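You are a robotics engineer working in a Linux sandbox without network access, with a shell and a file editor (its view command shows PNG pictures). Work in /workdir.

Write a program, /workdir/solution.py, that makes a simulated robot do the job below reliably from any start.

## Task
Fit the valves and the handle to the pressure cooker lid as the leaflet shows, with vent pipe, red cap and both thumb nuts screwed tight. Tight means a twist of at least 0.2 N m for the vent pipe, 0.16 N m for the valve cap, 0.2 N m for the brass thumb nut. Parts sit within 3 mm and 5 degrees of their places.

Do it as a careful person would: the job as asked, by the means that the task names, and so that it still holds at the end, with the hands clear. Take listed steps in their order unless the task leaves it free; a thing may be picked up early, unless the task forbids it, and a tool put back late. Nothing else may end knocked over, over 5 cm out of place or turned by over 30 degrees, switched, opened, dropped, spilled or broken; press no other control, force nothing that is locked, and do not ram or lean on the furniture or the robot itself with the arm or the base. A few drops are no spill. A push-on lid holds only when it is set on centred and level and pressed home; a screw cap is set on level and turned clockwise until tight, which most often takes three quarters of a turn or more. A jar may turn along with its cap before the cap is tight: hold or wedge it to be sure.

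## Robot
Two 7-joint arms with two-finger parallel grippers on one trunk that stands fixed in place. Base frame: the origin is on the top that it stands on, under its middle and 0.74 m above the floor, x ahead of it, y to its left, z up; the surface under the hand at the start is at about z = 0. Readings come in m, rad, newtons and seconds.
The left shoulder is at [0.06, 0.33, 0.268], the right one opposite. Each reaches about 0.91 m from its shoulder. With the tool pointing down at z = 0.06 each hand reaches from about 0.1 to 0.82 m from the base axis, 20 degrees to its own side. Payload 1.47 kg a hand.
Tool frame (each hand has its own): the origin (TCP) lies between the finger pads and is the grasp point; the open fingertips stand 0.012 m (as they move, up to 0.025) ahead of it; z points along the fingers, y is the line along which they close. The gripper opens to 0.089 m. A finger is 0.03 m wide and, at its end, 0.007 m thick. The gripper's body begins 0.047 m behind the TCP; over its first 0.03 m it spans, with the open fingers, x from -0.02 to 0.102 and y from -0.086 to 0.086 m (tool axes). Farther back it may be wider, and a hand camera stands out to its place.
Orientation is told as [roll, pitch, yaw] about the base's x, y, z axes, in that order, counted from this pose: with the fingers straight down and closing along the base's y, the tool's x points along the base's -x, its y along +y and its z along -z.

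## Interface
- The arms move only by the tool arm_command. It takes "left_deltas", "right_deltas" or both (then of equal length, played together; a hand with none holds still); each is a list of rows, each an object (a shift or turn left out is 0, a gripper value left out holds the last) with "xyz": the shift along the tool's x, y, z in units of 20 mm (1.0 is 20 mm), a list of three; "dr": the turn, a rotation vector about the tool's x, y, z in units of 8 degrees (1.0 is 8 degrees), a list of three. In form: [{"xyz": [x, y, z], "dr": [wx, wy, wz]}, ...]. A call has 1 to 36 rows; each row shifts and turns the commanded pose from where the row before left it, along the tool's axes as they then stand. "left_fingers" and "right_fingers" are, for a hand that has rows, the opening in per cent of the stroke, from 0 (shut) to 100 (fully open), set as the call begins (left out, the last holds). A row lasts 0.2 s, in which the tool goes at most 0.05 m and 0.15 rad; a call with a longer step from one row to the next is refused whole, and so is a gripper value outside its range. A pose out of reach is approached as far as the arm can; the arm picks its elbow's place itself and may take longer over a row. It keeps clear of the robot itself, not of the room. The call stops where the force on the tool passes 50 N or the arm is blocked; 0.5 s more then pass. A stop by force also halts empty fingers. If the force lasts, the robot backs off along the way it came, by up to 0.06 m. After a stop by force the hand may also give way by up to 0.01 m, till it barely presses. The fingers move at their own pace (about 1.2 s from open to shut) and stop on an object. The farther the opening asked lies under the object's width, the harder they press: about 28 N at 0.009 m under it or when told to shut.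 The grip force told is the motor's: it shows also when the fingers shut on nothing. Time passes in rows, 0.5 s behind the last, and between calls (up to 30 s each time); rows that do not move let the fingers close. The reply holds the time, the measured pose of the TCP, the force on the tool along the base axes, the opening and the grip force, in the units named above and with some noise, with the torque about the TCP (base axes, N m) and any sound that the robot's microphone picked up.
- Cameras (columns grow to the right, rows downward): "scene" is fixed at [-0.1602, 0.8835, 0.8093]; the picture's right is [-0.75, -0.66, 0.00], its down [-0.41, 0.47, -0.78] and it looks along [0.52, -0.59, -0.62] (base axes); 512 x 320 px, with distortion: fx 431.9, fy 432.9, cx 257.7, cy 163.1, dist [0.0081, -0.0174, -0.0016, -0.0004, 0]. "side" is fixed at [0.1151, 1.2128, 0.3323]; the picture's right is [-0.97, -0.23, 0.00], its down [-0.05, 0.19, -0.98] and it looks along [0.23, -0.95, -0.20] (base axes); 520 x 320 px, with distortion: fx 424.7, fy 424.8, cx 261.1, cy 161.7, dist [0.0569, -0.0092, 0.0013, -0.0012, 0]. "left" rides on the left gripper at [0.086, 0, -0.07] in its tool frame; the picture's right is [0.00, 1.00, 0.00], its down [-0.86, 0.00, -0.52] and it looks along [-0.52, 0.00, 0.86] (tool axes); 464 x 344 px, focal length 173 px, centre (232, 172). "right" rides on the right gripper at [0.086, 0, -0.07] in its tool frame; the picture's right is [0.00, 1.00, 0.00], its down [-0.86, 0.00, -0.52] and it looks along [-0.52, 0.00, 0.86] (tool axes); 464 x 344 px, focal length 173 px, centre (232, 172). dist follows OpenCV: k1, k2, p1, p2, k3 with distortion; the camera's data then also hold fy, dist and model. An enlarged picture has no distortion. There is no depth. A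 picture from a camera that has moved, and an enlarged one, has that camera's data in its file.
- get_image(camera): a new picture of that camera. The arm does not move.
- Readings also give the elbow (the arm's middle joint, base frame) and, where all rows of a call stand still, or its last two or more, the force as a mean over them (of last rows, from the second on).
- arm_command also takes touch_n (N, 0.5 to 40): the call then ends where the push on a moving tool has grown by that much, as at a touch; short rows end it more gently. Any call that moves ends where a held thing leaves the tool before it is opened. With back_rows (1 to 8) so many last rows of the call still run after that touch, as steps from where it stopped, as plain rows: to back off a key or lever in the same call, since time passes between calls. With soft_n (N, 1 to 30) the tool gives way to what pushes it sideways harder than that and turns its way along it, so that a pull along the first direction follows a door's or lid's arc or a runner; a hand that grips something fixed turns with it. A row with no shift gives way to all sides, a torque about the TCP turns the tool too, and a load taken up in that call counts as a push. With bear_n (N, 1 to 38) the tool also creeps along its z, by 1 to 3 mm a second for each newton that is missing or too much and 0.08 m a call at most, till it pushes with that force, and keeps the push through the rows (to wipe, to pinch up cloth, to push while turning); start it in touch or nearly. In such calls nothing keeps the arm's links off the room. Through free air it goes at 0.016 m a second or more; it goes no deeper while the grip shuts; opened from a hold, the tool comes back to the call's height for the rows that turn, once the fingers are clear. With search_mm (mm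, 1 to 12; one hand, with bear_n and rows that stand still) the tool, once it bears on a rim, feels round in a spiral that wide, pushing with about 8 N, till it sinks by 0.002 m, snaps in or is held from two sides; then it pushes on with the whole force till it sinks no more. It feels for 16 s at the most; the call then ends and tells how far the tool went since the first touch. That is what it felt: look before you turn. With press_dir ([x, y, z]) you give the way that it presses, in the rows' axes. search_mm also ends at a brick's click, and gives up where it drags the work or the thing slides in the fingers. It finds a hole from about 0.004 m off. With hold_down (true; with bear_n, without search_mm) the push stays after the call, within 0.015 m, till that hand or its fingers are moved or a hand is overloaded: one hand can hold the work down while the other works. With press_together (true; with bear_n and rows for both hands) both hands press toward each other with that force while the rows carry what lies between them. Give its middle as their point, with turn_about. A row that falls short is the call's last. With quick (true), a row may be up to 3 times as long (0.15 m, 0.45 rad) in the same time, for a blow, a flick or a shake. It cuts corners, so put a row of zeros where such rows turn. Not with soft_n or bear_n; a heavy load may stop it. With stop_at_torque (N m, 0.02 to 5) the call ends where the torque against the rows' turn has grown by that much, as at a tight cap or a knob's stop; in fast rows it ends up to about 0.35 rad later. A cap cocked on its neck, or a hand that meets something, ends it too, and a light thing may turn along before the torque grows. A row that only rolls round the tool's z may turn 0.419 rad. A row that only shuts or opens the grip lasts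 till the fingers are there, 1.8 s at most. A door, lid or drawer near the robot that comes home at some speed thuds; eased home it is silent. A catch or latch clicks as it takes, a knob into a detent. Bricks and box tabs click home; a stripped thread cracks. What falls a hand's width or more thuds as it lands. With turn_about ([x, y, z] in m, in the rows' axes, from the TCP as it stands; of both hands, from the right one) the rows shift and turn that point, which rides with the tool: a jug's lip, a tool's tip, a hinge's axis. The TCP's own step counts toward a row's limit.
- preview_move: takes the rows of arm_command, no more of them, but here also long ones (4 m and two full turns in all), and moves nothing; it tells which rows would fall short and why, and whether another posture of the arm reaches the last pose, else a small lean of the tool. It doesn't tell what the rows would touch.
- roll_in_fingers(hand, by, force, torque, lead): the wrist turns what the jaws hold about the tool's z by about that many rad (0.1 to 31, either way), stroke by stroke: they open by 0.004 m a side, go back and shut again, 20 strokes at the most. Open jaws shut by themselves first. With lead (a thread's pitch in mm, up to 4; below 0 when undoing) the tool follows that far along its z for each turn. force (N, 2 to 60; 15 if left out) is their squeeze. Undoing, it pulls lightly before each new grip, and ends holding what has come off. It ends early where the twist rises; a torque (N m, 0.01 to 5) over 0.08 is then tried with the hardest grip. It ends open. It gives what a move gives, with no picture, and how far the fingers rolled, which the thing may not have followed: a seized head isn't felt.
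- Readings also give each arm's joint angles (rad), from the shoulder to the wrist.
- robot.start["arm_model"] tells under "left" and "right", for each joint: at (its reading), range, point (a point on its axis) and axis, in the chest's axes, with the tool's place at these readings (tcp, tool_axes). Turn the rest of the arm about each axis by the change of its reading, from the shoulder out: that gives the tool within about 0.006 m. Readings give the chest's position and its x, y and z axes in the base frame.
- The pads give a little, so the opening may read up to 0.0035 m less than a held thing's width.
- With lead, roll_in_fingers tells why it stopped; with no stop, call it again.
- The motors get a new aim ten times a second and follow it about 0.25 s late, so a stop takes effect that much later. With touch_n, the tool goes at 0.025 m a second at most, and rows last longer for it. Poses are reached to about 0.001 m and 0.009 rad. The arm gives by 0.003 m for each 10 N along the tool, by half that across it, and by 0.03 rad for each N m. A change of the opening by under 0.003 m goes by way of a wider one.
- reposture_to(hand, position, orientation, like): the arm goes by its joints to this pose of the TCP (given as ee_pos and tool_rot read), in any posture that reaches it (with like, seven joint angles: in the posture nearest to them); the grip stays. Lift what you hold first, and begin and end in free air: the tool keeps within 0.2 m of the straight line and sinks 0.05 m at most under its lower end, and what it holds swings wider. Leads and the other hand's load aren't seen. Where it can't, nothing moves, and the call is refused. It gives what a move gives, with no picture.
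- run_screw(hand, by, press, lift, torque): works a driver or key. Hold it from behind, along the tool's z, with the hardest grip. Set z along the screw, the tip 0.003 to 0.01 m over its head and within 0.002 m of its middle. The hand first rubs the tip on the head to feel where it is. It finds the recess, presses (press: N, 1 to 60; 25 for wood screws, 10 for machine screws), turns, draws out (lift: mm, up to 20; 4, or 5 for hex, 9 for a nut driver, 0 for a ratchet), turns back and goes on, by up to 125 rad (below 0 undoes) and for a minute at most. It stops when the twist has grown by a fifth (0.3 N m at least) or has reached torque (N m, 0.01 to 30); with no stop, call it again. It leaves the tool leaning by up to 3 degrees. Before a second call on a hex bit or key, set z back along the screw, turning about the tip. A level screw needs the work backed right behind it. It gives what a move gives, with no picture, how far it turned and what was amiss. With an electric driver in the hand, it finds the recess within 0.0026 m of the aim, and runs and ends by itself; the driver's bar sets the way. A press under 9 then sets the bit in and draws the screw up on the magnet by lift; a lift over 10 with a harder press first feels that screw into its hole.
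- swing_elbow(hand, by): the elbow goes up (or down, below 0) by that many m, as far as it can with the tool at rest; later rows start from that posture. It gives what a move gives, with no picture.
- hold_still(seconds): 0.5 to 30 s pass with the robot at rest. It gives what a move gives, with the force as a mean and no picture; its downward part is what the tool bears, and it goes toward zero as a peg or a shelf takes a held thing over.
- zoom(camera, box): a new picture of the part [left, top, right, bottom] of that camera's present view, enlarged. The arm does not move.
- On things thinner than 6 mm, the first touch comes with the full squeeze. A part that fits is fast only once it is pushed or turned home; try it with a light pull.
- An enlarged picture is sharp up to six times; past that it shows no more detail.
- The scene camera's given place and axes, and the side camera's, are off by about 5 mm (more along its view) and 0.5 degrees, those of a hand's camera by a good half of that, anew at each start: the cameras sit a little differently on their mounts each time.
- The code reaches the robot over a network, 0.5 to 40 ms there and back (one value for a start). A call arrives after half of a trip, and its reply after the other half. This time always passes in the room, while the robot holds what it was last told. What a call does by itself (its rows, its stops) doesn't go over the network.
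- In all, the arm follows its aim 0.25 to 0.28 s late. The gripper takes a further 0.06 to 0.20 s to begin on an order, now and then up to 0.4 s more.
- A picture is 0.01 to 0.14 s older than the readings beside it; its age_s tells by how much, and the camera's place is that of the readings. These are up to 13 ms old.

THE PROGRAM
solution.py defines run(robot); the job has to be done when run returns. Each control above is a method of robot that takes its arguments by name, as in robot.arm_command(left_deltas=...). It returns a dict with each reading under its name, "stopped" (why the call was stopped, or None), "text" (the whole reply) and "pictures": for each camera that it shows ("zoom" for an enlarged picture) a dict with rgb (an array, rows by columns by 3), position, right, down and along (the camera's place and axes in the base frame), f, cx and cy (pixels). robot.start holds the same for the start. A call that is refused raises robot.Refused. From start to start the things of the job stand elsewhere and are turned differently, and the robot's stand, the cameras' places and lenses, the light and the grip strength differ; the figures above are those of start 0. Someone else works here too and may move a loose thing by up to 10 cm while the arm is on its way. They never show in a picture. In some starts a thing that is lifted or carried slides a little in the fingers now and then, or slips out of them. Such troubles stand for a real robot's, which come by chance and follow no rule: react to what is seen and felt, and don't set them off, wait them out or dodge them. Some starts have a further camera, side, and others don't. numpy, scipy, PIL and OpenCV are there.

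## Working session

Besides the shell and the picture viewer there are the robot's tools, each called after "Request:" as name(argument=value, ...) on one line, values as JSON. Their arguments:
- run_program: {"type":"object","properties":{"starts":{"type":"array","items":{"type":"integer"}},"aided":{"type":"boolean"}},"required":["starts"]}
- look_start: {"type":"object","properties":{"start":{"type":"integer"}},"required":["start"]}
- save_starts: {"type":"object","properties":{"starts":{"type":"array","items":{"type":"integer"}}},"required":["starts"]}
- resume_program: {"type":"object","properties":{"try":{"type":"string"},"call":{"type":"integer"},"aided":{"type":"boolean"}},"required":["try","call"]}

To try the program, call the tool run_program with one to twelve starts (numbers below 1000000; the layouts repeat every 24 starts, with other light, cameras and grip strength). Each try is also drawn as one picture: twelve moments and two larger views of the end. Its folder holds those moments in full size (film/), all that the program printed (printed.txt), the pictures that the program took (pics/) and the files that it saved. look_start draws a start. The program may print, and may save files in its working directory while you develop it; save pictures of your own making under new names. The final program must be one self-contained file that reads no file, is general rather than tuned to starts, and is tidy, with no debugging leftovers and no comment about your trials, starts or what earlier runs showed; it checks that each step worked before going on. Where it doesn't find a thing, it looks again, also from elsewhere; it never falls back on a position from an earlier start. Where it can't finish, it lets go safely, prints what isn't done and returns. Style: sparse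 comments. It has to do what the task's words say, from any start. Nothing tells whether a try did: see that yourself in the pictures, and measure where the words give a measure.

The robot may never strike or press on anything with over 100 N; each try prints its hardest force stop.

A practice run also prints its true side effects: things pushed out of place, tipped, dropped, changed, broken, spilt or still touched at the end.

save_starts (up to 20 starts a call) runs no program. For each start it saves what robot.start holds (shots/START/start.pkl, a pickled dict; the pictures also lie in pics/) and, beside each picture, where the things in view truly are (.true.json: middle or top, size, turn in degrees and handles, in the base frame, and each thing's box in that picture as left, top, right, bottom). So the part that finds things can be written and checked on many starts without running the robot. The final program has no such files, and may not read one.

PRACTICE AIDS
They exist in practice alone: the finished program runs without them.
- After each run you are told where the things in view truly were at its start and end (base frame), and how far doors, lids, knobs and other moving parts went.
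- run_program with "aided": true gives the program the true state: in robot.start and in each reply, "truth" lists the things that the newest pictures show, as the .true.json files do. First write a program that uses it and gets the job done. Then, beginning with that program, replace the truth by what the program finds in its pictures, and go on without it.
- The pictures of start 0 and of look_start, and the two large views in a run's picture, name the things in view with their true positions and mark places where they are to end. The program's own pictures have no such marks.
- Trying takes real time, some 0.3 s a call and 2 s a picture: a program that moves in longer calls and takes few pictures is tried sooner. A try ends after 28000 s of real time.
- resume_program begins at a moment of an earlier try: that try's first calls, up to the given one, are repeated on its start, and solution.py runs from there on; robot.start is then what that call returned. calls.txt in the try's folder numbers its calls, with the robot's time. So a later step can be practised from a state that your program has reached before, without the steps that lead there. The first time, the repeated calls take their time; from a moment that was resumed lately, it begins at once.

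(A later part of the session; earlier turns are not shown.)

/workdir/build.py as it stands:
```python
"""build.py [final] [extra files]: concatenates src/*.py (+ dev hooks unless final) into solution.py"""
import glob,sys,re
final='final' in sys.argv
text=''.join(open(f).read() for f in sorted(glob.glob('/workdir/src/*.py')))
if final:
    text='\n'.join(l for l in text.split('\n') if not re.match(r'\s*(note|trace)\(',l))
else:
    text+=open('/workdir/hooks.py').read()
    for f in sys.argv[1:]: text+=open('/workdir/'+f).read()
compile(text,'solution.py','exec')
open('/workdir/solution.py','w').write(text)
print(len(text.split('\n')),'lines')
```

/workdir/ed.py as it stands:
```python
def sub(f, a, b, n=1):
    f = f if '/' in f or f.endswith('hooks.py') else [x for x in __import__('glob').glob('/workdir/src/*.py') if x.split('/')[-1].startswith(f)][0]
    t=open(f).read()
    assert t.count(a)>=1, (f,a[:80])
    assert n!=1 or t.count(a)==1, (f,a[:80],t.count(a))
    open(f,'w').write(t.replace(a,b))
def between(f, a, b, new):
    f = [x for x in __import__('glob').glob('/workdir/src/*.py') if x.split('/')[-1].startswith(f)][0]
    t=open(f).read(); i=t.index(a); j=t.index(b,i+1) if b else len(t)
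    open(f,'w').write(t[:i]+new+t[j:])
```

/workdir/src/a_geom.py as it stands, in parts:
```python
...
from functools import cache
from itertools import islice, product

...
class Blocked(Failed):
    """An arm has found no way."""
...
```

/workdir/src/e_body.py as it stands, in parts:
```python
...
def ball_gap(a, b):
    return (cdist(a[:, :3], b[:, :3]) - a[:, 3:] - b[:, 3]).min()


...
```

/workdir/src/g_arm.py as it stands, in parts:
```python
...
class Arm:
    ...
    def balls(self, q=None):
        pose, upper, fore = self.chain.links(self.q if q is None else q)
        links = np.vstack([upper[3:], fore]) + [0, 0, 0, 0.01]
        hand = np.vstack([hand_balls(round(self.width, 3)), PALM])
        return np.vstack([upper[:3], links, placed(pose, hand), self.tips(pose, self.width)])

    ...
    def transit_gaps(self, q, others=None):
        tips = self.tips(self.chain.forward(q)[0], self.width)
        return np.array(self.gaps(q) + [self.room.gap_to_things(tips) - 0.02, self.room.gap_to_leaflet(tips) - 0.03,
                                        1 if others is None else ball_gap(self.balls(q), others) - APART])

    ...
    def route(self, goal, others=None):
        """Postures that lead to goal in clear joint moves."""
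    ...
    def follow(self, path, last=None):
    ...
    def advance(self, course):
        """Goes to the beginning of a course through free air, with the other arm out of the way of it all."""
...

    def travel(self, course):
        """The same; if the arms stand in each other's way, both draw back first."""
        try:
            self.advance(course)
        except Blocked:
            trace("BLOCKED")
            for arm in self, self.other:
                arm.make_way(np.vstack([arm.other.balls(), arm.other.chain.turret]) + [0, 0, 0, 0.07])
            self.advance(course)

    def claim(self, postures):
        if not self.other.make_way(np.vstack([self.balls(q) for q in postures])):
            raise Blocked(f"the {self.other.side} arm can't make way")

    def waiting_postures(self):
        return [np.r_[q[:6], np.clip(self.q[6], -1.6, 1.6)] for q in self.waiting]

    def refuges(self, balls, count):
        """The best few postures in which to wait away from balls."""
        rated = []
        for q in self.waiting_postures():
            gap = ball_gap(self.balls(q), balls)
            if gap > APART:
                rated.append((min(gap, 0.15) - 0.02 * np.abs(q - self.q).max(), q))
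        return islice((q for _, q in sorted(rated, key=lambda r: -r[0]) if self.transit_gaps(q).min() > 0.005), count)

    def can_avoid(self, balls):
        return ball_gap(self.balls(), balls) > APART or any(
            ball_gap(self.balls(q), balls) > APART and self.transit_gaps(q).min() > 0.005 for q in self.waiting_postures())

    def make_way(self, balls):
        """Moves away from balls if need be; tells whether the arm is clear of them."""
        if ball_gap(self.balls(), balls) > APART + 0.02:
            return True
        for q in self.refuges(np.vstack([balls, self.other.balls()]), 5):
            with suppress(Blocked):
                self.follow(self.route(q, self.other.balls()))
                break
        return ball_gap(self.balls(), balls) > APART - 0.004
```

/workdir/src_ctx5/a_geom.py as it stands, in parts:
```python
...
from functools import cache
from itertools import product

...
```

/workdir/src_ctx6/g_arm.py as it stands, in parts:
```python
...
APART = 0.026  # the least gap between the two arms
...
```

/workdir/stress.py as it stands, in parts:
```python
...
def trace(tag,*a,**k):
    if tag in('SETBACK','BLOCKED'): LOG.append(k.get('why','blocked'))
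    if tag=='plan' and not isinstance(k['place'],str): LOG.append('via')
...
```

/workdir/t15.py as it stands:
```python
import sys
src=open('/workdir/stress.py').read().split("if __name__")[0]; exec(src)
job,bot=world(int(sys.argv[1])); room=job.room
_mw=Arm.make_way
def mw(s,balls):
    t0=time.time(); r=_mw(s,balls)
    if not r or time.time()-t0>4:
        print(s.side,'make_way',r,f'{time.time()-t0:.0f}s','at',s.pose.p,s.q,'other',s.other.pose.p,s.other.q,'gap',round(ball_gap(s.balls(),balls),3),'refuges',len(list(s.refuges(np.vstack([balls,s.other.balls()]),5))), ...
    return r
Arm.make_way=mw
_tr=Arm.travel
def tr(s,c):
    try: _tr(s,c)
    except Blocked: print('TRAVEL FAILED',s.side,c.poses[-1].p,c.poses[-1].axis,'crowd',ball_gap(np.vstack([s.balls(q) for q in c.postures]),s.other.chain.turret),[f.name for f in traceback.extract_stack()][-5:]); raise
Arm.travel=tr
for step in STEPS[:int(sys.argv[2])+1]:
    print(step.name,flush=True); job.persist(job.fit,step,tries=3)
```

```bash
cd /workdir; cat >> t15.py <<'E'
E
sed -i 's/^for step in STEPS\[:int/_rt=Arm.route\ndef rt(s,goal,others=None):\n    t0=time.time()\n    try: return _rt(s,goal,others)\n    except Blocked: print("  no route",s.side,s.pose.p,s.q.round(1),"->",s.chain.forward(goal)[0].p,goal.round(1),"other",s.other.pose.p,others is not None,f"{time.time()-t0:.0f}s",flush=True); raise\nArm.route=rt\n_fo=Arm.follow\ndef fo(s,path,last=None):\n    _fo(s,path,last)\n    if len(s.room.on_lid)>8: print("  ",s.side,len(path),s.pose.p,s.pose.axis,s.q.round(1),flush=True)\nArm.follow=fo\nfor step in STEPS[:int/' t15.py; export OMP_NUM_THREADS=1 OPENBLAS_NUM_THREADS=1; timeout 200 python3 t15.py 23 5 | cut -c1-220
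```

```text
washer
vent pipe
plunger
cap
handle
first thumb nut
   right 1 [ 0.35  -0.252  0.36 ] [ 0.  0. -1.] [ 0.3 -0.6  0.   2.2 -0.   1.5  1.2]
   left 1 [ 0.118 -0.158  0.099] [ 0.  0. -1.] [ 1.5  0.2  0.   2.1 -0.   0.8 -1.4]
  no route right [ 0.35  -0.252  0.36 ] [ 0.3 -0.6  0.   2.2 -0.   1.5  1.2] -> [-0.15  -0.694  0.2  ] [-2.1 -0.1  0.   2.3 -0.   1.   1.2] other [ 0.118 -0.158  0.099] True 10s
  no route right [ 0.35  -0.252  0.36 ] [ 0.3 -0.6  0.   2.2 -0.   1.5  1.2] -> [-0.237 -0.627  0.2  ] [-2.4 -0.1  0.   2.3 -0.   1.   1.2] other [ 0.118 -0.158  0.099] True 10s
  no route right [ 0.35  -0.252  0.36 ] [ 0.3 -0.6  0.   2.2 -0.   1.5  1.2] -> [-0.304 -0.54   0.2  ] [-2.6 -0.1  0.   2.3 -0.   1.   1.2] other [ 0.118 -0.158  0.099] True 11s
  no route right [ 0.35  -0.252  0.36 ] [ 0.3 -0.6  0.   2.2 -0.   1.5  1.2] -> [-0.15  -0.694  0.36 ] [-2.1 -0.2  0.   1.9 -0.   1.5  1.2] other [ 0.118 -0.158  0.099] True 8s
  no route right [ 0.35  -0.252  0.36 ] [ 0.3 -0.6  0.   2.2 -0.   1.5  1.2] -> [-0.237 -0.627  0.36 ] [-2.4 -0.2  0.   1.9 -0.   1.5  1.2] other [ 0.118 -0.158  0.099] True 11s
right make_way False 50s at [ 0.35  -0.252  0.36 ] [ 0.262 -0.595  0.     2.197 -0.     1.54   1.188] other [ 0.118 -0.158  0.099] [ 1.453  0.246  0.     2.131 -0.     0.765 -1.427] gap -0.006 refuges 5 5 n 992
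   right 1 [ 0.357 -0.033  0.36 ] [ 0.  0. -1.] [ 0.8 -0.2  0.   1.9 -0.   1.5  1.2]
   left 2 [ 0.13  -0.165  0.099] [ 0.  0. -1.] [ 1.4  0.3  0.   2.1 -0.   0.8  0.1]
  no route right [ 0.357 -0.033  0.36 ] [ 0.8 -0.2  0.   1.9 -0.   1.5  1.2] -> [-0.049 -0.736  0.2  ] [-1.8 -0.1  0.   2.3 -0.   1.   1.2] other [ 0.13  -0.165  0.099] True 10s
  no route right [ 0.357 -0.033  0.36 ] [ 0.8 -0.2  0.   1.9 -0.   1.5  1.2] -> [-0.15  -0.694  0.2  ] [-2.1 -0.1  0.   2.3 -0.   1.   1.2] other [ 0.13  -0.165  0.099] True 10s
  no route right [ 0.357 -0.033  0.36 ] [ 0.8 -0.2  0.   1.9 -0.   1.5  1.2] -> [-0.237 -0.627  0.2  ] [-2.4 -0.1  0.   2.3 -0.   1.   1.2] other [ 0.13  -0.165  0.099] True 11s
  no route right [ 0.357 -0.033  0.36 ] [ 0.8 -0.2  0.   1.9 -0.   1.5  1.2] -> [-0.049 -0.736  0.36 ] [-1.8 -0.2  0.   1.9 -0.   1.5  1.2] other [ 0.13  -0.165  0.099] True 9s
  no route right [ 0.357 -0.033  0.36 ] [ 0.8 -0.2  0.   1.9 -0.   1.5  1.2] -> [-0.304 -0.54   0.2  ] [-2.6 -0.1  0.   2.3 -0.   1.   1.2] other [ 0.13  -0.165  0.099] True 11s
right make_way False 51s at [ 0.357 -0.033  0.36 ] [ 0.785 -0.193  0.     1.869 -0.     1.466  1.188] other [ 0.13  -0.165  0.099] [ 1.43   0.27   0.     2.096 -0.     0.775  0.121] gap 0.015 refuges 5 5 n 744
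  no route right [ 0.357 -0.033  0.36 ] [ 0.8 -0.2  0.   1.9 -0.   1.5  1.2] -> [-0.049 -0.736  0.2  ] [-1.8 -0.1  0.   2.3 -0.   1.   1.2] other [ 0.13  -0.165  0.099] True 10s
  no route right [ 0.357 -0.033  0.36 ] [ 0.8 -0.2  0.   1.9 -0.   1.5  1.2] -> [-0.15  -0.694  0.2  ] [-2.1 -0.1  0.   2.3 -0.   1.   1.2] other [ 0.13  -0.165  0.099] True 11s
  no route right [ 0.357 -0.033  0.36 ] [ 0.8 -0.2  0.   1.9 -0.   1.5  1.2] -> [-0.237 -0.627  0.2  ] [-2.4 -0.1  0.   2.3 -0.   1.   1.2] other [ 0.13  -0.165  0.099] True 8s
  no route right [ 0.357 -0.033  0.36 ] [ 0.8 -0.2  0.   1.9 -0.   1.5  1.2] -> [-0.049 -0.736  0.36 ] [-1.8 -0.2  0.   1.9 -0.   1.5  1.2] other [ 0.13  -0.165  0.099] True 7s
  no route right [ 0.357 -0.033  0.36 ] [ 0.8 -0.2  0.   1.9 -0.   1.5  1.2] -> [-0.304 -0.54   0.2  ] [-2.6 -0.1  0.   2.3 -0.   1.   1.2] other [ 0.13  -0.165  0.099] True 10s
right make_way False 46s at [ 0.357 -0.033  0.36 ] [ 0.785 -0.193  0.     1.869 -0.     1.466  1.188] other [ 0.13  -0.165  0.099] [ 1.43   0.27   0.     2.096 -0.     0.775  0.121] gap 0.02 refuges 5 5 n 124
left make_way False 0s at [ 0.13  -0.165  0.099] [ 1.43   0.27   0.     2.096 -0.     0.775  0.121] other [ 0.357 -0.033  0.36 ] [ 0.785 -0.193  0.     1.869 -0.     1.466  1.188] gap -0.083 refuges 0 0 n 63
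right make_way False 0s at [ 0.357 -0.033  0.36 ] [ 0.785 -0.193  0.     1.869 -0.     1.466  1.188] other [ 0.13  -0.165  0.099] [ 1.43   0.27   0.     2.096 -0.     0.775  0.121] gap -0.003 refuges 0 0 n 63
  no route right [ 0.357 -0.033  0.36 ] [ 0.8 -0.2  0.   1.9 -0.   1.5  1.2] -> [-0.049 -0.736  0.2  ] [-1.8 -0.1  0.   2.3 -0.   1.   1.2] other [ 0.13  -0.165  0.099] True 8s
```

```bash
cd /workdir; cat > /tmp/e1.py <<'E'
from ed import *
between('g','    def travel(self, course):',None,'''    def travel(self, course):
        """The same; if the arms stand in each other's way, both draw back first."""
        try:
            self.advance(course)
        except Blocked:
            trace("BLOCKED")
            for arm in self, self.other:
                arm.make_way(np.vstack([arm.other.balls(), arm.other.chain.turret + [0, 0, 0, 0.1]]))
            self.advance(course)

    def claim(self, postures):
        if not self.other.make_way(np.vstack([self.balls(q) for q in postures])):
            raise Blocked(f"the {self.other.side} arm can't make way")

    def berth(self, q, balls):
        """Rates how well a posture keeps away from balls, above all with forearm and hand; 0 if it does not."""
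        own = self.balls(q)
        gap = ball_gap(own, balls)
        return gap > APART and min(gap, 0.06) + min(ball_gap(own[7:], balls), 0.18)

    def refuges(self):
        postures = (np.r_[q[:6], np.clip(self.q[6], -1.6, 1.6)] for q in self.waiting)
        return (q for q in postures if self.transit_gaps(q).min() > 0.005)

    def can_avoid(self, balls):
        return self.berth(self.q, balls) or any(self.berth(q, balls) for q in self.refuges())

    def make_way(self, balls):
        """Moves well away from balls if need be; tells whether the arm is clear of them."""
        now, others = self.berth(self.q, balls), self.other.balls()
        if now < 0.16:
            rated = [(self.berth(q, balls), q) for q in self.refuges() if self.berth(q, others)]
            better = [(0.02 * np.abs(q - self.q).max() - berth, q) for berth, q in rated if berth > now + 0.04]
            for _, q in sorted(better, key=lambda r: r[0])[:1 if now else 12:3]:
                with suppress(Blocked):
                    self.follow(self.route(q, others))
                    break
        return ball_gap(self.balls(), balls) > APART - 0.004
''')
sub('a','from itertools import islice, product','from itertools import product')
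E
PYTHONPATH=. python3 /tmp/e1.py; export OMP_NUM_THREADS=1 OPENBLAS_NUM_THREADS=1; timeout 570 python3 stress.py s 23 7 10 11 13 37 39 19 15 0
```

```text
23 ok n=74 77s FIRST ; via
7 ok n=75 85s FIRST ; via
10 ok n=75 54s FIRST ; blocked
11 ok n=80 59s FIRST ; blocked
13 ok n=77 51s 
37 ok n=106 69s PLUNGE; via; SECOND; via
39 ok n=96 56s HANDLE; via; blocked; the left arm can't make way; SECOND; via
19 ok n=89 86s VENT P; via; FIRST ; via
15 ok n=67 40s 
0 ok n=80 69s FIRST ; via
```

```bash
cd /workdir; pgrep -fa "stress|t15|t17"
python3 build.py; python3 chk.py; sed -n '/def travel/,$p' src/g_arm.py | head -50
```

```text
2222 lines
undefined set()
unused set()
attrs? {'_replace', 'meets', 'sits', 'time', 'format_exc', 'flush', 'pitch', 'enters', 'fun', 'Refused'}
long [434, 899, 1184, 1556, 1861, 1944, 2160, 2171, 2175, 2183, 2184, 2186, 2191, 2208]
    def travel(self, course):
        """The same; if the arms stand in each other's way, both draw back first."""
        try:
            self.advance(course)
        except Blocked:
            trace("BLOCKED")
            for arm in self, self.other:
                arm.make_way(np.vstack([arm.other.balls(), arm.other.chain.turret + [0, 0, 0, 0.1]]))
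            self.advance(course)

    def claim(self, postures):
        if not self.other.make_way(np.vstack([self.balls(q) for q in postures])):
            raise Blocked(f"the {self.other.side} arm can't make way")

    def berth(self, q, balls):
        """Rates how well a posture keeps away from balls, above all with forearm and hand; 0 if it does not."""
        own = self.balls(q)
        gap = ball_gap(own, balls)
        return gap > APART and min(gap, 0.06) + min(ball_gap(own[7:], balls), 0.18)

    def refuges(self):
        postures = (np.r_[q[:6], np.clip(self.q[6], -1.6, 1.6)] for q in self.waiting)
        return (q for q in postures if self.transit_gaps(q).min() > 0.005)

    def can_avoid(self, balls):
        return self.berth(self.q, balls) or any(self.berth(q, balls) for q in self.refuges())

    def make_way(self, balls):
        """Moves well away from balls if need be; tells whether the arm is clear of them."""
        now, others = self.berth(self.q, balls), self.other.balls()
        if now < 0.16:
            rated = [(self.berth(q, balls), q) for q in self.refuges() if self.berth(q, others)]
            better = [(0.02 * np.abs(q - self.q).max() - berth, q) for berth, q in rated if berth > now + 0.04]
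            for _, q in sorted(better, key=lambda r: r[0])[:1 if now else 12:3]:
                with suppress(Blocked):
                    self.follow(self.route(q, others))
                    break
        return ball_gap(self.balls(), balls) > APART - 0.004
```

Request:
run_program(starts=[24,29,31,33,39,43,47,25,41,46,37,40], aided=true)

```text
start 24: the program ran to its end; ended at 858 s after 484 calls; force stops 0; side effects: none; picture: runs/027_start24/film.png
truly, at the start (base frame, m): cooker lid middle [0.383, 0.199, 0.03], turned 93.0 degrees; fibre washer middle [0.226, -0.053, 0.018], turned -96.0 degrees; pressure weight middle [0.482, -0.144, 0.019], turned 157.0 degrees; valve plunger middle [0.462, -0.021, 0.011], turned -110.0 degrees; lid handle middle [0.477, 0.586, 0.025], turned -54.0 degrees; vent pipe middle [0.424, -0.111, 0.02], turned 164.0 degrees; valve cap middle [0.185, 0.291, 0.016], turned 116.0 degrees; brass thumb nut middle [0.247, 0.399, 0.008], turned -4.0 degrees; brass thumb nut middle [0.351, 0.535, 0.008], turned 14.0 degrees; leaflet middle [0.673, 0.184, 0.133], turned -93.0 degrees; valve parts board middle [0.193, -0.095, 0.01], turned -96.0 degrees
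truly, at the end (base frame, m): cooker lid middle [0.385, 0.192, 0.03], turned 94.0 degrees; fibre washer middle [0.335, 0.139, 0.038], turned -123.0 degrees; pressure weight middle [0.334, 0.139, 0.08], turned -168.0 degrees; lid handle middle [0.42, 0.194, 0.061], turned -86.0 degrees; vent pipe middle [0.334, 0.138, 0.059], turned -167.0 degrees; valve cap middle [0.327, 0.238, 0.054], turned -114.0 degrees; brass thumb nut middle [0.414, 0.28, 0.051], turned -138.0 degrees; brass thumb nut middle [0.427, 0.109, 0.051], turned -73.0 degrees; valve parts board middle [0.193, -0.095, 0.01], turned -96.0 degrees; leaflet middle [0.673, 0.184, 0.133], turned -93.0 degrees

start 29: the program ran to its end; ended at 1076 s after 612 calls; force stops 0; side effects: none; picture: runs/027_start29/film.png
truly, at the start (base frame, m): cooker lid middle [0.346, 0.112, 0.03], turned 37.0 degrees; fibre washer middle [0.143, -0.115, 0.018], turned -139.0 degrees; pressure weight middle [0.225, -0.092, 0.019], turned -167.0 degrees; valve plunger middle [0.262, -0.131, 0.011], turned 112.0 degrees; lid handle middle [0.591, 0.345, 0.025], turned -72.0 degrees; vent pipe middle [0.088, 0.048, 0.02], turned 153.0 degrees; valve cap middle [0.024, -0.212, 0.014], turned -49.0 degrees; brass thumb nut middle [0.556, 0.208, 0.008], turned -102.0 degrees; brass thumb nut middle [0.171, 0.325, 0.008], turned 125.0 degrees; leaflet middle [0.637, -0.031, 0.133], turned -135.0 degrees; valve parts board middle [0.091, -0.123, 0.01], turned -139.0 degrees
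truly, at the end (base frame, m): cooker lid middle [0.346, 0.113, 0.03], turned 37.0 degrees; fibre washer middle [0.273, 0.127, 0.038], turned -115.0 degrees; pressure weight middle [0.273, 0.126, 0.08], turned -131.0 degrees; valve plunger middle [0.353, 0.186, 0.05], turned 147.0 degrees; lid handle middle [0.367, 0.084, 0.061], turned -143.0 degrees; vent pipe middle [0.273, 0.127, 0.059], turned 62.0 degrees; valve cap middle [0.353, 0.187, 0.054], turned -3.0 degrees; brass thumb nut middle [0.298, 0.033, 0.051], turned -109.0 degrees; brass thumb nut middle [0.436, 0.136, 0.051], turned 48.0 degrees; valve parts board middle [0.091, -0.123, 0.01], turned -139.0 degrees

start 31: the program ran to its end; ended at 910 s after 515 calls; force stops 0; side effects: none; picture: runs/027_start31/film.png
truly, at the start (base frame, m): cooker lid middle [0.313, -0.151, 0.03], turned 129.0 degrees; fibre washer middle [0.44, -0.397, 0.018], turned -47.0 degrees; pressure weight middle [0.59, -0.303, 0.019], turned -85.0 degrees; valve plunger middle [0.543, -0.278, 0.011], turned 81.0 degrees; lid handle middle [0.132, 0.105, 0.025], turned -138.0 degrees; vent pipe middle [0.472, -0.487, 0.028], turned 3.0 degrees; valve cap middle [0.477, -0.281, 0.016], turned 13.0 degrees; brass thumb nut middle [-0.017, -0.246, 0.008], turned -140.0 degrees; brass thumb nut middle [0.122, -0.018, 0.008], turned -74.0 degrees; leaflet middle [0.544, 0.019, 0.133], turned -45.0 degrees; valve parts board middle [0.451, -0.449, 0.01], turned -47.0 degrees
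truly, at the end (base frame, m): cooker lid middle [0.312, -0.152, 0.03], turned 130.0 degrees; fibre washer middle [0.302, -0.226, 0.038], turned -51.0 degrees; pressure weight middle [0.303, -0.226, 0.08], turned -61.0 degrees; valve plunger middle [0.238, -0.149, 0.05], turned 119.0 degrees; lid handle middle [0.339, -0.129, 0.061], turned 129.0 degrees; vent pipe middle [0.302, -0.226, 0.059], turned 6.0 degrees; valve cap middle [0.238, -0.149, 0.054], turned 58.0 degrees; brass thumb nut middle [0.284, -0.064, 0.051], turned -134.0 degrees; brass thumb nut middle [0.394, -0.196, 0.051], turned -66.0 degrees; leaflet middle [0.544, 0.019, 0.133], turned -45.0 degrees

start 33: the program ran to its end; ended at 809 s after 475 calls; force stops 0; side effects: none; picture: runs/027_start33/film.png
truly, at the start (base frame, m): cooker lid middle [0.416, -0.148, 0.03], turned 131.0 degrees; fibre washer middle [0.551, -0.418, 0.018], turned -73.0 degrees; pressure weight middle [0.633, -0.211, 0.019], turned 58.0 degrees; valve plunger middle [0.688, -0.288, 0.011], turned 75.0 degrees; lid handle middle [0.174, 0.03, 0.025], turned -49.0 degrees; vent pipe middle [0.617, -0.284, 0.02], turned -123.0 degrees; valve cap middle [0.26, -0.338, 0.016], turned -121.0 degrees; brass thumb nut middle [0.32, 0.109, 0.008], turned 58.0 degrees; brass thumb nut middle [0.15, -0.071, 0.008], turned 165.0 degrees; leaflet middle [0.632, 0.042, 0.133], turned -47.0 degrees; valve parts board middle [0.537, -0.47, 0.01], turned -73.0 degrees
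truly, at the end (base frame, m): cooker lid middle [0.416, -0.148, 0.03], turned 131.0 degrees; fibre washer middle [0.407, -0.222, 0.038], turned -76.0 degrees; pressure weight middle [0.407, -0.222, 0.08], turned 54.0 degrees; valve plunger middle [0.341, -0.147, 0.05], turned 114.0 degrees; lid handle middle [0.442, -0.124, 0.061], turned 131.0 degrees; vent pipe middle [0.407, -0.222, 0.059], turned -119.0 degrees; valve cap middle [0.342, -0.146, 0.054], turned -104.0 degrees; brass thumb nut middle [0.386, -0.06, 0.051], turned -22.0 degrees; brass thumb nut middle [0.499, -0.19, 0.051], turned 174.0 degrees; valve parts board middle [0.537, -0.47, 0.01], turned -73.0 degrees

start 39: the program ran to its end; ended at 821 s after 510 calls; force stops 0; side effects: none; picture: runs/027_start39/film.png
truly, at the start (base frame, m): cooker lid middle [0.408, -0.182, 0.03], turned 139.0 degrees; fibre washer middle [0.546, -0.381, 0.018], turned -52.0 degrees; pressure weight middle [0.445, -0.544, 0.019], turned 72.0 degrees; valve plunger middle [0.635, -0.225, 0.011], turned 91.0 degrees; lid handle middle [0.313, 0.033, 0.025], turned 44.0 degrees; vent pipe middle [0.481, -0.457, 0.023], turned -108.0 degrees; valve cap middle [0.627, -0.52, 0.016], turned -50.0 degrees; brass thumb nut middle [0.133, 0.042, 0.008], turned -140.0 degrees; brass thumb nut middle [0.184, -0.31, 0.008], turned -118.0 degrees; leaflet middle [0.67, -0.001, 0.133], turned -49.0 degrees; valve parts board middle [0.552, -0.433, 0.01], turned -52.0 degrees
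truly, at the end (base frame, m): cooker lid middle [0.406, -0.181, 0.03], turned 139.0 degrees; fibre washer middle [0.407, -0.255, 0.038], turned -48.0 degrees; pressure weight middle [0.407, -0.255, 0.08], turned 121.0 degrees; valve plunger middle [0.332, -0.189, 0.05], turned -47.0 degrees; lid handle middle [0.429, -0.154, 0.061], turned -41.0 degrees; vent pipe middle [0.407, -0.256, 0.059], turned -19.0 degrees; valve cap middle [0.332, -0.189, 0.054], turned 5.0 degrees; brass thumb nut middle [0.494, -0.212, 0.051], turned 131.0 degrees; brass thumb nut middle [0.365, -0.098, 0.051], turned -161.0 degrees; valve parts board middle [0.533, -0.434, 0.01], turned -68.0 degrees; leaflet middle [0.67, -0.001, 0.133], turned -49.0 degrees

start 43: the program ran to its end; ended at 931 s after 525 calls; force stops 0; side effects: none; picture: runs/027_start43/film.png
truly, at the start (base frame, m): cooker lid middle [0.352, 0.258, 0.03], turned 89.0 degrees; fibre washer middle [0.263, 0.041, 0.018], turned -96.0 degrees; pressure weight middle [0.031, 0.189, 0.019], turned 94.0 degrees; valve plunger middle [0.14, 0.108, 0.011], turned 45.0 degrees; lid handle middle [0.428, 0.515, 0.025], turned -17.0 degrees; vent pipe middle [0.098, 0.058, 0.02], turned -146.0 degrees; valve cap middle [0.248, -0.126, 0.016], turned 2.0 degrees; brass thumb nut middle [0.151, 0.452, 0.008], turned -41.0 degrees; brass thumb nut middle [0.231, 0.494, 0.008], turned 69.0 degrees; valve parts board middle [0.23, -0.001, 0.01], turned -96.0 degrees; leaflet middle [0.626, 0.231, 0.133], turned -92.0 degrees
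truly, at the end (base frame, m): cooker lid middle [0.351, 0.258, 0.03], turned 89.0 degrees; fibre washer middle [0.296, 0.209, 0.038], turned -97.0 degrees; pressure weight middle [0.295, 0.209, 0.08], turned 20.0 degrees; valve plunger middle [0.297, 0.308, 0.05], turned 46.0 degrees; lid handle middle [0.386, 0.257, 0.061], turned -91.0 degrees; vent pipe middle [0.295, 0.208, 0.059], turned 55.0 degrees; valve cap middle [0.296, 0.308, 0.054], turned 84.0 degrees; brass thumb nut middle [0.387, 0.343, 0.051], turned -76.0 degrees; brass thumb nut middle [0.385, 0.171, 0.051], turned -38.0 degrees; valve parts board middle [0.23, -0.001, 0.01], turned -96.0 degrees; leaflet middle [0.626, 0.231, 0.133], turned -92.0 degrees

start 47: the program ran to its end; ended at 1011 s after 594 calls; force stops 0; side effects: none; picture: runs/027_start47/film.png
truly, at the start (base frame, m): cooker lid middle [0.357, -0.244, 0.03], turned 136.0 degrees; fibre washer middle [0.446, -0.445, 0.018], turned -38.0 degrees; pressure weight middle [0.657, -0.327, 0.019], turned -157.0 degrees; valve plunger middle [0.628, -0.497, 0.011], turned -42.0 degrees; lid handle middle [0.211, 0.055, 0.025], turned 114.0 degrees; vent pipe middle [0.566, -0.452, 0.02], turned -93.0 degrees; valve cap middle [0.415, -0.476, 0.024], turned 158.0 degrees; brass thumb nut middle [0.078, -0.241, 0.008], turned -117.0 degrees; brass thumb nut middle [0.129, -0.008, 0.008], turned -57.0 degrees; leaflet middle [0.622, -0.056, 0.133], turned -42.0 degrees; valve parts board middle [0.464, -0.494, 0.01], turned -38.0 degrees
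truly, at the end (base frame, m): cooker lid middle [0.356, -0.245, 0.03], turned 135.0 degrees; fibre washer middle [0.352, -0.32, 0.038], turned -38.0 degrees; pressure weight middle [0.352, -0.319, 0.08], turned -156.0 degrees; valve plunger middle [0.282, -0.249, 0.05], turned 48.0 degrees; lid handle middle [0.379, -0.22, 0.061], turned -45.0 degrees; vent pipe middle [0.353, -0.319, 0.059], turned 9.0 degrees; valve cap middle [0.282, -0.249, 0.054], turned -167.0 degrees; brass thumb nut middle [0.319, -0.16, 0.051], turned 121.0 degrees; brass thumb nut middle [0.441, -0.281, 0.051], turned -119.0 degrees; valve parts board middle [0.465, -0.5, 0.01], turned -38.0 degrees; leaflet middle [0.622, -0.056, 0.133], turned -42.0 degrees

start 25: the program ran to its end; ended at 797 s after 475 calls; force stops 0; side effects: none; picture: runs/027_start25/film.png
truly, at the start (base frame, m): cooker lid middle [0.383, -0.241, 0.03], turned 135.0 degrees; fibre washer middle [0.529, -0.376, 0.018], turned -45.0 degrees; pressure weight middle [0.369, -0.525, 0.019], turned -145.0 degrees; valve plunger middle [0.647, -0.419, 0.011], turned 41.0 degrees; lid handle middle [0.043, -0.2, 0.025], turned -135.0 degrees; vent pipe middle [0.6, -0.345, 0.02], turned 137.0 degrees; valve cap middle [0.638, -0.287, 0.016], turned 164.0 degrees; brass thumb nut middle [0.197, 0.148, 0.008], turned 130.0 degrees; brass thumb nut middle [0.178, 0.058, 0.008], turned -83.0 degrees; leaflet middle [0.622, 0.023, 0.133], turned -52.0 degrees; valve parts board middle [0.541, -0.428, 0.01], turned -45.0 degrees
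truly, at the end (base frame, m): cooker lid middle [0.382, -0.241, 0.03], turned 135.0 degrees; fibre washer middle [0.379, -0.315, 0.038], turned -90.0 degrees; pressure weight middle [0.379, -0.316, 0.08], turned -115.0 degrees; lid handle middle [0.407, -0.216, 0.061], turned -45.0 degrees; vent pipe middle [0.378, -0.315, 0.059], turned 116.0 degrees; valve cap middle [0.308, -0.244, 0.054], turned -175.0 degrees; brass thumb nut middle [0.346, -0.155, 0.051], turned 36.0 degrees; brass thumb nut middle [0.468, -0.277, 0.051], turned -176.0 degrees; leaflet middle [0.622, 0.023, 0.133], turned -52.0 degrees; valve parts board middle [0.541, -0.428, 0.01], turned -45.0 degrees

start 41: the program ran to its end; ended at 536 s after 320 calls; force stops 0; side effects: none; picture: runs/027_start41/film.png
truly, at the start (base frame, m): cooker lid middle [0.321, -0.252, 0.03], turned 140.0 degrees; fibre washer middle [0.545, -0.384, 0.018], turned -52.0 degrees; pressure weight middle [0.458, -0.521, 0.019], turned 120.0 degrees; valve plunger middle [0.459, -0.346, 0.006], turned -140.0 degrees; lid handle middle [0.175, -0.009, 0.025], turned 37.0 degrees; vent pipe middle [0.535, -0.471, 0.028], turned -79.0 degrees; valve cap middle [0.482, -0.627, 0.016], turned 108.0 degrees; brass thumb nut middle [0.121, 0.032, 0.008], turned -107.0 degrees; brass thumb nut middle [0.06, -0.202, 0.008], turned -145.0 degrees; leaflet middle [0.53, -0.022, 0.133], turned -41.0 degrees; valve parts board middle [0.551, -0.437, 0.01], turned -52.0 degrees
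truly, at the end (base frame, m): cooker lid middle [0.321, -0.251, 0.03], turned 140.0 degrees; pressure weight middle [0.458, -0.521, 0.019], turned 120.0 degrees; valve plunger middle [0.298, 0.033, 0.007], turned -84.0 degrees; lid handle middle [0.175, -0.009, 0.025], turned 37.0 degrees; vent pipe middle [0.324, -0.325, 0.059], turned -137.0 degrees; valve cap middle [0.482, -0.627, 0.016], turned 108.0 degrees; brass thumb nut middle [0.121, 0.032, 0.008], turned -107.0 degrees; brass thumb nut middle [0.06, -0.202, 0.008], turned -145.0 degrees; leaflet middle [0.53, -0.022, 0.133], turned -41.0 degrees
Not done: plunger, cap, handle, first thumb nut, second thumb nut, weight (no way to take hold of the plunger).

start 46: the program ran to its end; ended at 1031 s after 556 calls; force stops 0; side effects: none; picture: runs/027_start46/film.png
truly, at the start (base frame, m): cooker lid middle [0.285, 0.224, 0.03], turned 89.0 degrees; fibre washer middle [0.242, -0.015, 0.018], turned -93.0 degrees; valve plunger middle [0.121, 0.043, 0.011], turned -116.0 degrees; lid handle middle [0.344, 0.435, 0.025], turned 179.0 degrees; vent pipe middle [0.199, -0.197, 0.02], turned 1.0 degrees; valve cap middle [0.173, -0.161, 0.014], turned 167.0 degrees; brass thumb nut middle [0.19, 0.418, 0.008], turned -13.0 degrees; brass thumb nut middle [0.285, 0.493, 0.008], turned -123.0 degrees; leaflet middle [0.565, 0.183, 0.133], turned -89.0 degrees; valve parts board middle [0.211, -0.059, 0.01], turned -93.0 degrees
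truly, at the end (base frame, m): cooker lid middle [0.281, 0.226, 0.03], turned 88.0 degrees; fibre washer middle [0.224, 0.178, 0.038], turned -87.0 degrees; pressure weight middle [0.224, 0.178, 0.08], turned -106.0 degrees; lid handle middle [0.316, 0.225, 0.061], turned 88.0 degrees; vent pipe middle [0.224, 0.178, 0.059], turned -38.0 degrees; valve cap middle [0.228, 0.278, 0.054], turned 105.0 degrees; brass thumb nut middle [0.319, 0.311, 0.051], turned -105.0 degrees; brass thumb nut middle [0.313, 0.139, 0.051], turned 143.0 degrees; valve parts board middle [0.215, -0.062, 0.01], turned -95.0 degrees

start 37: the program ran to its end; ended at 848 s after 488 calls; force stops 0; side effects: none; picture: runs/027_start37/film.png
truly, at the start (base frame, m): cooker lid middle [0.347, -0.129, 0.03], turned 136.0 degrees; fibre washer middle [0.449, -0.371, 0.018], turned -79.0 degrees; pressure weight middle [0.63, -0.275, 0.019], turned 20.0 degrees; valve plunger middle [0.542, -0.212, 0.011], turned 110.0 degrees; lid handle middle [0.1, 0.128, 0.025], turned 124.0 degrees; vent pipe middle [0.695, -0.345, 0.02], turned 52.0 degrees; valve cap middle [0.566, -0.305, 0.016], turned -97.0 degrees; brass thumb nut middle [0.247, 0.09, 0.008], turned -107.0 degrees; brass thumb nut middle [0.073, -0.201, 0.008], turned 159.0 degrees; leaflet middle [0.571, 0.067, 0.133], turned -45.0 degrees; valve parts board middle [0.431, -0.421, 0.01], turned -79.0 degrees
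truly, at the end (base frame, m): cooker lid middle [0.347, -0.131, 0.03], turned 136.0 degrees; fibre washer middle [0.345, -0.205, 0.038], turned -55.0 degrees; pressure weight middle [0.345, -0.206, 0.08], turned 36.0 degrees; valve plunger middle [0.273, -0.137, 0.05], turned 142.0 degrees; lid handle middle [0.371, -0.105, 0.061], turned -44.0 degrees; vent pipe middle [0.345, -0.205, 0.059], turned 38.0 degrees; valve cap middle [0.273, -0.136, 0.054], turned -43.0 degrees; brass thumb nut middle [0.434, -0.165, 0.051], turned -162.0 degrees; brass thumb nut middle [0.309, -0.046, 0.051], turned 139.0 degrees; leaflet middle [0.571, 0.067, 0.133], turned -45.0 degrees; valve parts board middle [0.431, -0.421, 0.01], turned -79.0 degrees

start 40: the program ran to its end; ended at 573 s after 364 calls; force stops 0; side effects: none; picture: runs/027_start40/film.png
truly, at the start (base frame, m): cooker lid middle [0.384, -0.158, 0.03], turned 56.0 degrees; fibre washer middle [0.453, -0.439, 0.018], turned -23.0 degrees; pressure weight middle [0.596, -0.27, 0.019], turned 171.0 degrees; valve plunger middle [0.271, -0.332, 0.011], turned -97.0 degrees; lid handle middle [0.292, 0.058, 0.025], turned 47.0 degrees; vent pipe middle [0.612, -0.418, 0.02], turned -86.0 degrees; valve cap middle [0.666, -0.385, 0.016], turned -84.0 degrees; brass thumb nut middle [0.217, 0.08, 0.008], turned 114.0 degrees; brass thumb nut middle [0.113, 0.026, 0.008], turned -117.0 degrees; leaflet middle [0.609, 0.074, 0.133], turned -46.0 degrees; valve parts board middle [0.484, -0.482, 0.01], turned -23.0 degrees
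truly, at the end (base frame, m): cooker lid middle [0.384, -0.157, 0.03], turned 56.0 degrees; fibre washer middle [0.311, -0.168, 0.038], turned 12.0 degrees; pressure weight middle [0.596, -0.27, 0.019], turned 171.0 degrees; valve plunger middle [0.297, -0.423, 0.007], turned 59.0 degrees; lid handle middle [0.292, 0.058, 0.025], turned 47.0 degrees; vent pipe middle [0.31, -0.168, 0.059], turned -111.0 degrees; valve cap middle [0.666, -0.385, 0.016], turned -84.0 degrees; brass thumb nut middle [0.217, 0.08, 0.008], turned 114.0 degrees; brass thumb nut middle [0.113, 0.026, 0.008], turned -117.0 degrees; valve parts board middle [0.485, -0.476, 0.01], turned -24.0 degrees; leaflet middle [0.609, 0.074, 0.133], turned -46.0 degrees
Not done: plunger, cap, handle, first thumb nut, second thumb nut, weight (the fingers did not close on the plunger).
```

```bash
cd /workdir; cp -r src src_027; for s in 24 29 31 33 39 43 47 25 41 46 37 40; do echo "== $s: $(grep -E 'SETBACK|REFUSED|BLOCKED|SLID' runs/027_start$s/log.txt | sed -E 's/SETBACK why=//; s/(REFUSED \w+).*/\1/' | cut -c1-70 | tr '\n' ';' | cut -c1-700) $(tail -1 runs/027_start$s/log.txt)"; done; cat lg.sh
```

```text
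== 24:  real 1423.6687226295471
== 29:  [254] BLOCKED ; [291] SLID shift=0.54 tilt=5.03; [362] the handle has slipped; [446] SLID shift=0.4 tilt=0.25; real 1755.3445210456848
== 31:  [305] REFUSED right; [305] BLOCKED ; [305] REFUSED right; [305] refused: it found no way there; nothing moved; real 1500.9178545475006
== 33:  real 1217.901828289032
== 39:  [156] the plunger is not where it was; real 1310.1325781345367
== 43:  [134] the vent pipe has slipped; [135] stopped (right hand): the held thing left the tool; the command; [138] SLID shift=2.85 tilt=1.42; [512] SLID shift=2.21 tilt=1.11; real 1511.451322555542
== 47:  [128] the vent pipe has slipped; [166] the vent pipe has slipped; [167] the vent pipe has slipped; real 1632.7426517009735
== 25:  [257] BLOCKED ; real 1282.9525094032288
== 41:  [200] REFUSED left; [200] BLOCKED ; [203] the plunger has slipped; [221] no way to take hold of the plunger; [250] no way to take hold of the plunger; [271] no way to take hold of the plunger; [285] no way to take hold of the plunger; [304] no way to take hold of the plunger; [319] no way to take hold of the plunger; real 955.8774170875549
== 46:  [55] BLOCKED ; [56] the left arm can't make way; real 1708.58989071846
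== 37:  [271] SLID shift=1.1 tilt=2.62; [308] the nut is not where it was; real 1376.7398376464844
== 40:  [166] the plunger is not where it was; [194] the plunger has slipped; [227] the plunger has slipped; [289] the plunger has slipped; [314] the fingers did not close on the plunger; [327] the plunger is not where it was; [362] the fingers did not close on the plunger; real 942.432776927948
#!/bin/bash
# lg.sh RUN START LO HI [extra grep -v pattern]
awk -v lo=$3 -v hi=$4 '{ if (match($0,/\[[0-9]+\]/) && RSTART<6) n=substr($0,RSTART+1,RLENGTH-2)+0; if (n>=lo && n<=hi) print }' runs/$(printf %03d $1)_start$2/log.txt | grep -v -E "reposture.*\]$|cal support|identify|wide side${5:+|$5}" | sed -E 's/arm_comma //; s/ M=\[[^]]*\]//; s/stopped in row ([0-9]+) \([a-z]+ hand\): /STOP\1 /; s/the force on the tool changed by as much as was asked.*/touch/; s/([0-9]\.[0-9])[0-9]{3,}/\1/g; s/ +/ /g' | cut -c1-${W:-170}
```

```bash
cd /workdir; W=200 ./lg.sh 27 40 150 262 "examine $" | cut -c1-200 | head -90
```

```text
 [152] inspect merit=0.84 p=[0.04 1. 3.29] tilt=0.79 other=0.58
 [152] inspect 
 [152] align d=[-0.81 0.59 0. ] turn=0.0 p=[ 384.06 -157.38 0. ] yaw=56.23
 [152] ===== step=plunger real=423
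 [161] examine plunger merit=1.14 d=[ 0.33 2.79 -0. ] axis=[-0. 0. 1.] views=2
 [161] plan side=left cost=0.31 place=direct
 [162] t=248 l {'left_fingers': 32.3} p=[ 264.79 -242.99 101.9 ] w=28.5 F=[-0.1, 0.1, 0.9]
 truth {' plunger': ([234, -295, 7], 90)}
 [164] t=252 l {'touch_n': 5} p=[ 270.99 -332.19 57.4 ] w=28.5 F=[-0.2, -0.5, 0.5]
 [166] take plunger support=0.01 d=[ 5.72 -1.05 0. ] p=[ 277.39 -333.03 11.45]
 [166] SETBACK why=the plunger is not where it was
 [169] lid rim=0.95 support=0.81 p=[ 385.97 -158.19 0. ] yaw=54.97
 [179] examine plunger merit=1.03 d=[-0.46 0.08 -0. ] axis=[-0.71 0.7 -0. ] views=2
 [179] plan side=right cost=2.33 place=[ 0.36 -0.4 0. ]
 [180] t=278 r {'right_fingers': 32.3} p=[ 423.49 -540.43 359.82] w=28.4 F=[0.3, 0.0, 0.8]
 [185] t=288 r {'touch_n': 5} p=[ 233.79 -294.43 51.02] w=28.4 F=[0.1, 0.0, 0.4]
 [187] take plunger support=0.74 d=[-0.12 -0.18 0. ] p=[ 234.47 -295.21 6.4 ]
 [188] t=289 r {} p=[ 234.43 -294.88 44.29] w=28.4 F=[-0.9, -0.7, 0.5]
 [189] t=291 r {'touch_n': 4} p=[ 234.83 -293.98 30.99] w=28.4 F=[-0.4, 0.0, -1.3]
 [190] t=292 r {} p=[ 233.53 -294.88 31.09] w=28.4 F=[-0.8, 0.2, 0.5]
 [191] t=293 r {'right_fingers': 0.0} p=[ 233.53 -294.88 31.09] w=13.1 F=[-0.4, 0.6, -0.1]
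 [193] load support=0.78 free=[0 1] d=[-0.46 -0.39 0.33] tilt=[-0. -0. -0.]
 truth {' plunger': ([214, -288, 8], 101)}
 [194] t=295 r {} p=[ 234.21 -295.24 101.21] w=0.0 F=[0.1, 0.4, 0.8]
 [194] SETBACK why=the plunger has slipped
 truth {' plunger': ([210, -290, 7], 90)}
 [195] t=296 r {'right_fingers': 7.8} p=[ 234.31 -295.24 101.11] w=8.3 F=[0.3, -0.2, 0.9]
 [198] lid rim=0.9 support=0.84 p=[ 385.02 -158.87 0. ] yaw=54.96
 [211] examine plunger merit=1.01 d=[ 1.85 0.78 -0. ] axis=[0.84 0.54 0. ] views=2
 [211] plan side=right cost=3.92 place=[ 0.36 -0.4 0. ]
 [216] t=337 r {'right_fingers': 32.3} p=[ 227.23 -280.82 99.35] w=28.7 F=[0.0, -0.8, 0.8]
 [217] t=340 r {'touch_n': 5} p=[ 227.53 -279.32 50.25] w=28.7 F=[0.1, 0.4, 1.5]
 [219] take plunger support=0.75 d=[-0.21 -0.69 0. ] p=[ 209.84 -290.73 6.4 ]
 [220] t=341 r {} p=[ 226.06 -279.58 42.77] w=28.7 F=[-0.4, -0.1, -0.6]
 [221] t=342 r {} p=[ 226.96 -279.08 42.07] w=28.7 F=[0.2, -0.4, -0.4]
 [222] t=343 r {'touch_n': 4} p=[ 227.36 -279.78 29.67] w=28.7 F=[-0.7, -0.9, -0.4]
 [223] t=345 r {'right_fingers': 0.0} p=[ 227.26 -279.78 29.57] w=12.3 F=[0.7, 0.4, -0.6]
 [225] load support=0.62 free=[0 1] d=[ 0.31 -0.07 -0.07] tilt=[0. 0. 0.]
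 truth {' plunger': ([211, -290, 75], 90)}
 [226] t=348 r {} p=[ 228.21 -279.26 97.77] w=12.3 F=[-0.8, -0.3, -0.4]
 truth {' plunger': ([225, -285, 7], 90)}
 [227] t=350 r reposture {} p=[ 311.91 -334.46 97.97] w=0.0 F=[-0.3, -0.1, 0.2] stopped (right hand): the held thing left the tool; the commanded pose is now the measured one
 [227] SETBACK why=the plunger has slipped
 [228] t=352 r {'right_fingers': 7.8} p=[ 310.91 -334.06 97.97] w=7.8 F=[1.0, -0.7, 0.5]
 [231] lid rim=0.93 support=0.83 p=[ 386.32 -158.71 0. ] yaw=54.91
 [248] examine plunger merit=1.05 d=[ 0.24 1.79 -0. ] axis=[0.99 0.17 0. ] views=2
 [248] plan side=right cost=2.96 place=[ 0.36 -0.4 0. ]
 [253] t=399 r {'right_fingers': 32.3} p=[ 228.33 -285.01 99.01] w=28.8 F=[-0.4, 0.1, 0.1]
 [254] t=402 r {'touch_n': 5} p=[ 226.13 -283.51 50.21] w=28.8 F=[-0.3, -0.2, -0.4]
 [256] take plunger support=0.67 d=[ 0.24 -0.57 0. ] p=[ 225.76 -284.91 6.4 ]
 [257] t=404 r {} p=[ 228.34 -284.26 42.78] w=28.8 F=[0.5, -0.3, 0.2]
 [258] t=405 r {'touch_n': 4} p=[ 228.84 -284.76 29.38] w=28.8 F=[0.4, -0.3, 0.7]
 [259] t=406 r {} p=[ 228.64 -284.96 29.28] w=28.8 F=[-1.0, -1.0, -0.3]
 [260] t=407 r {} p=[ 227.64 -284.66 29.58] w=28.8 F=[0.7, 0.4, -0.6]
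 truth {' plunger': ([225, -284, 7], 90)}
 [261] t=408 r {'right_fingers': 0.0} p=[ 227.64 -284.66 29.48] w=13.4 F=[0.5, -0.2, 1.4]
```

```bash
cd /workdir; W=230 ./lg.sh 27 41 176 222 "examine $" | head -50
```

```text
 [176] t=281 r {} p=[255.81 -46.83 96.02] w=19.6 F=[-0.4, 0.5, -0.9]
 [185] examine plunger merit=1.03 d=[-0.2 0.35 -0. ] axis=[-0.87 -0.5 -0. ] views=2
 [185] plan side=left cost=2.0 place=[ 0.28 -0.04 0. ]
 [186] t=302 l {'left_fingers': 32.3} p=[298.94 36.56 97.1 ] w=28.8 F=[0.6, -0.7, -0.1]
 [188] t=307 l {'touch_n': 5} p=[243.04 -54.74 49.8 ] w=28.8 F=[-0.6, -0.5, -0.4]
 [190] take plunger support=0.78 d=[-0.2 0.21 0. ] p=[258.41 -45.33 6.4 ]
 [191] t=309 l {} p=[243.02 -54.35 44.06] w=28.8 F=[0.3, 1.8, 0.3]
 [192] t=310 l {'touch_n': 4} p=[243.62 -54.85 30.96] w=28.8 F=[-0.2, 1.5, -0.6]
 [193] t=311 l {} p=[242.72 -53.55 30.26] w=28.8 F=[-0.2, 0.7, 0.5]
 [194] t=312 l {} p=[242.92 -54.85 30.66] w=28.8 F=[0.4, -0.5, -0.8]
 [195] t=313 l {'left_fingers': 0.0} p=[243.02 -54.75 30.56] w=12.7 F=[0.8, 0.0, -0.2]
 [197] load support=0.71 free=[0 1] d=[ 1.17 0.14 -0.99] tilt=[-0. 0. -0.]
 truth {' plunger': ([259, -44, 76], 90)}
 [198] t=315 l {} p=[242.88 -53.33 100.45] w=12.7 F=[0.0, -0.3, -0.1]
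 truth {' plunger': ([259, -45, 77], 90)}
 [200] REFUSED left it found no way there; nothing moved from=[242.68 -53.83 101.15] q=[ 1.36 0.25 0.08 2.19 -0.74 1.14 -0.7 ] to=[259.01 -51.95 97.95] q=[ 1.46 0.35 0. 2.13 -0.83 1.25 2.51] w=13 other=[-1.3 -0.19 -0.01 1.87 -0. 1
 [200] x=
 [200] BLOCKED 
 truth {' plunger': ([369, 28, 194], 72)}
 truth {' plunger': ([424, 117, 329], 45)}
 truth {' plunger': ([307, -61, 7], 90)}
 [203] t=326 l reposture {} p=[416.98 105.27 338.65] w=0.0 F=[-1.9, -1.1, -1.5] heard: thud stopped (left hand): the held thing left the tool; the commanded pose is now the measured one
 [203] SETBACK why=the plunger has slipped
 truth {' plunger': ([299, 22, 7], 90)}
 [204] t=327 l {'left_fingers': 7.8} p=[418.58 107.37 340.75] w=7.9 F=[-0.9, 0.5, -0.7]
 truth {' plunger': ([298, 33, 7], 90)}
 [208] lid rim=0.95 support=0.86 p=[ 321.19 -251.75 0. ] yaw=139.97
 [221] examine plunger merit=1.02 d=[-8.24 2.12 -5.69] axis=[0.99 0.1 0. ] views=2
 [221] SETBACK why=no way to take hold of the plunger
```

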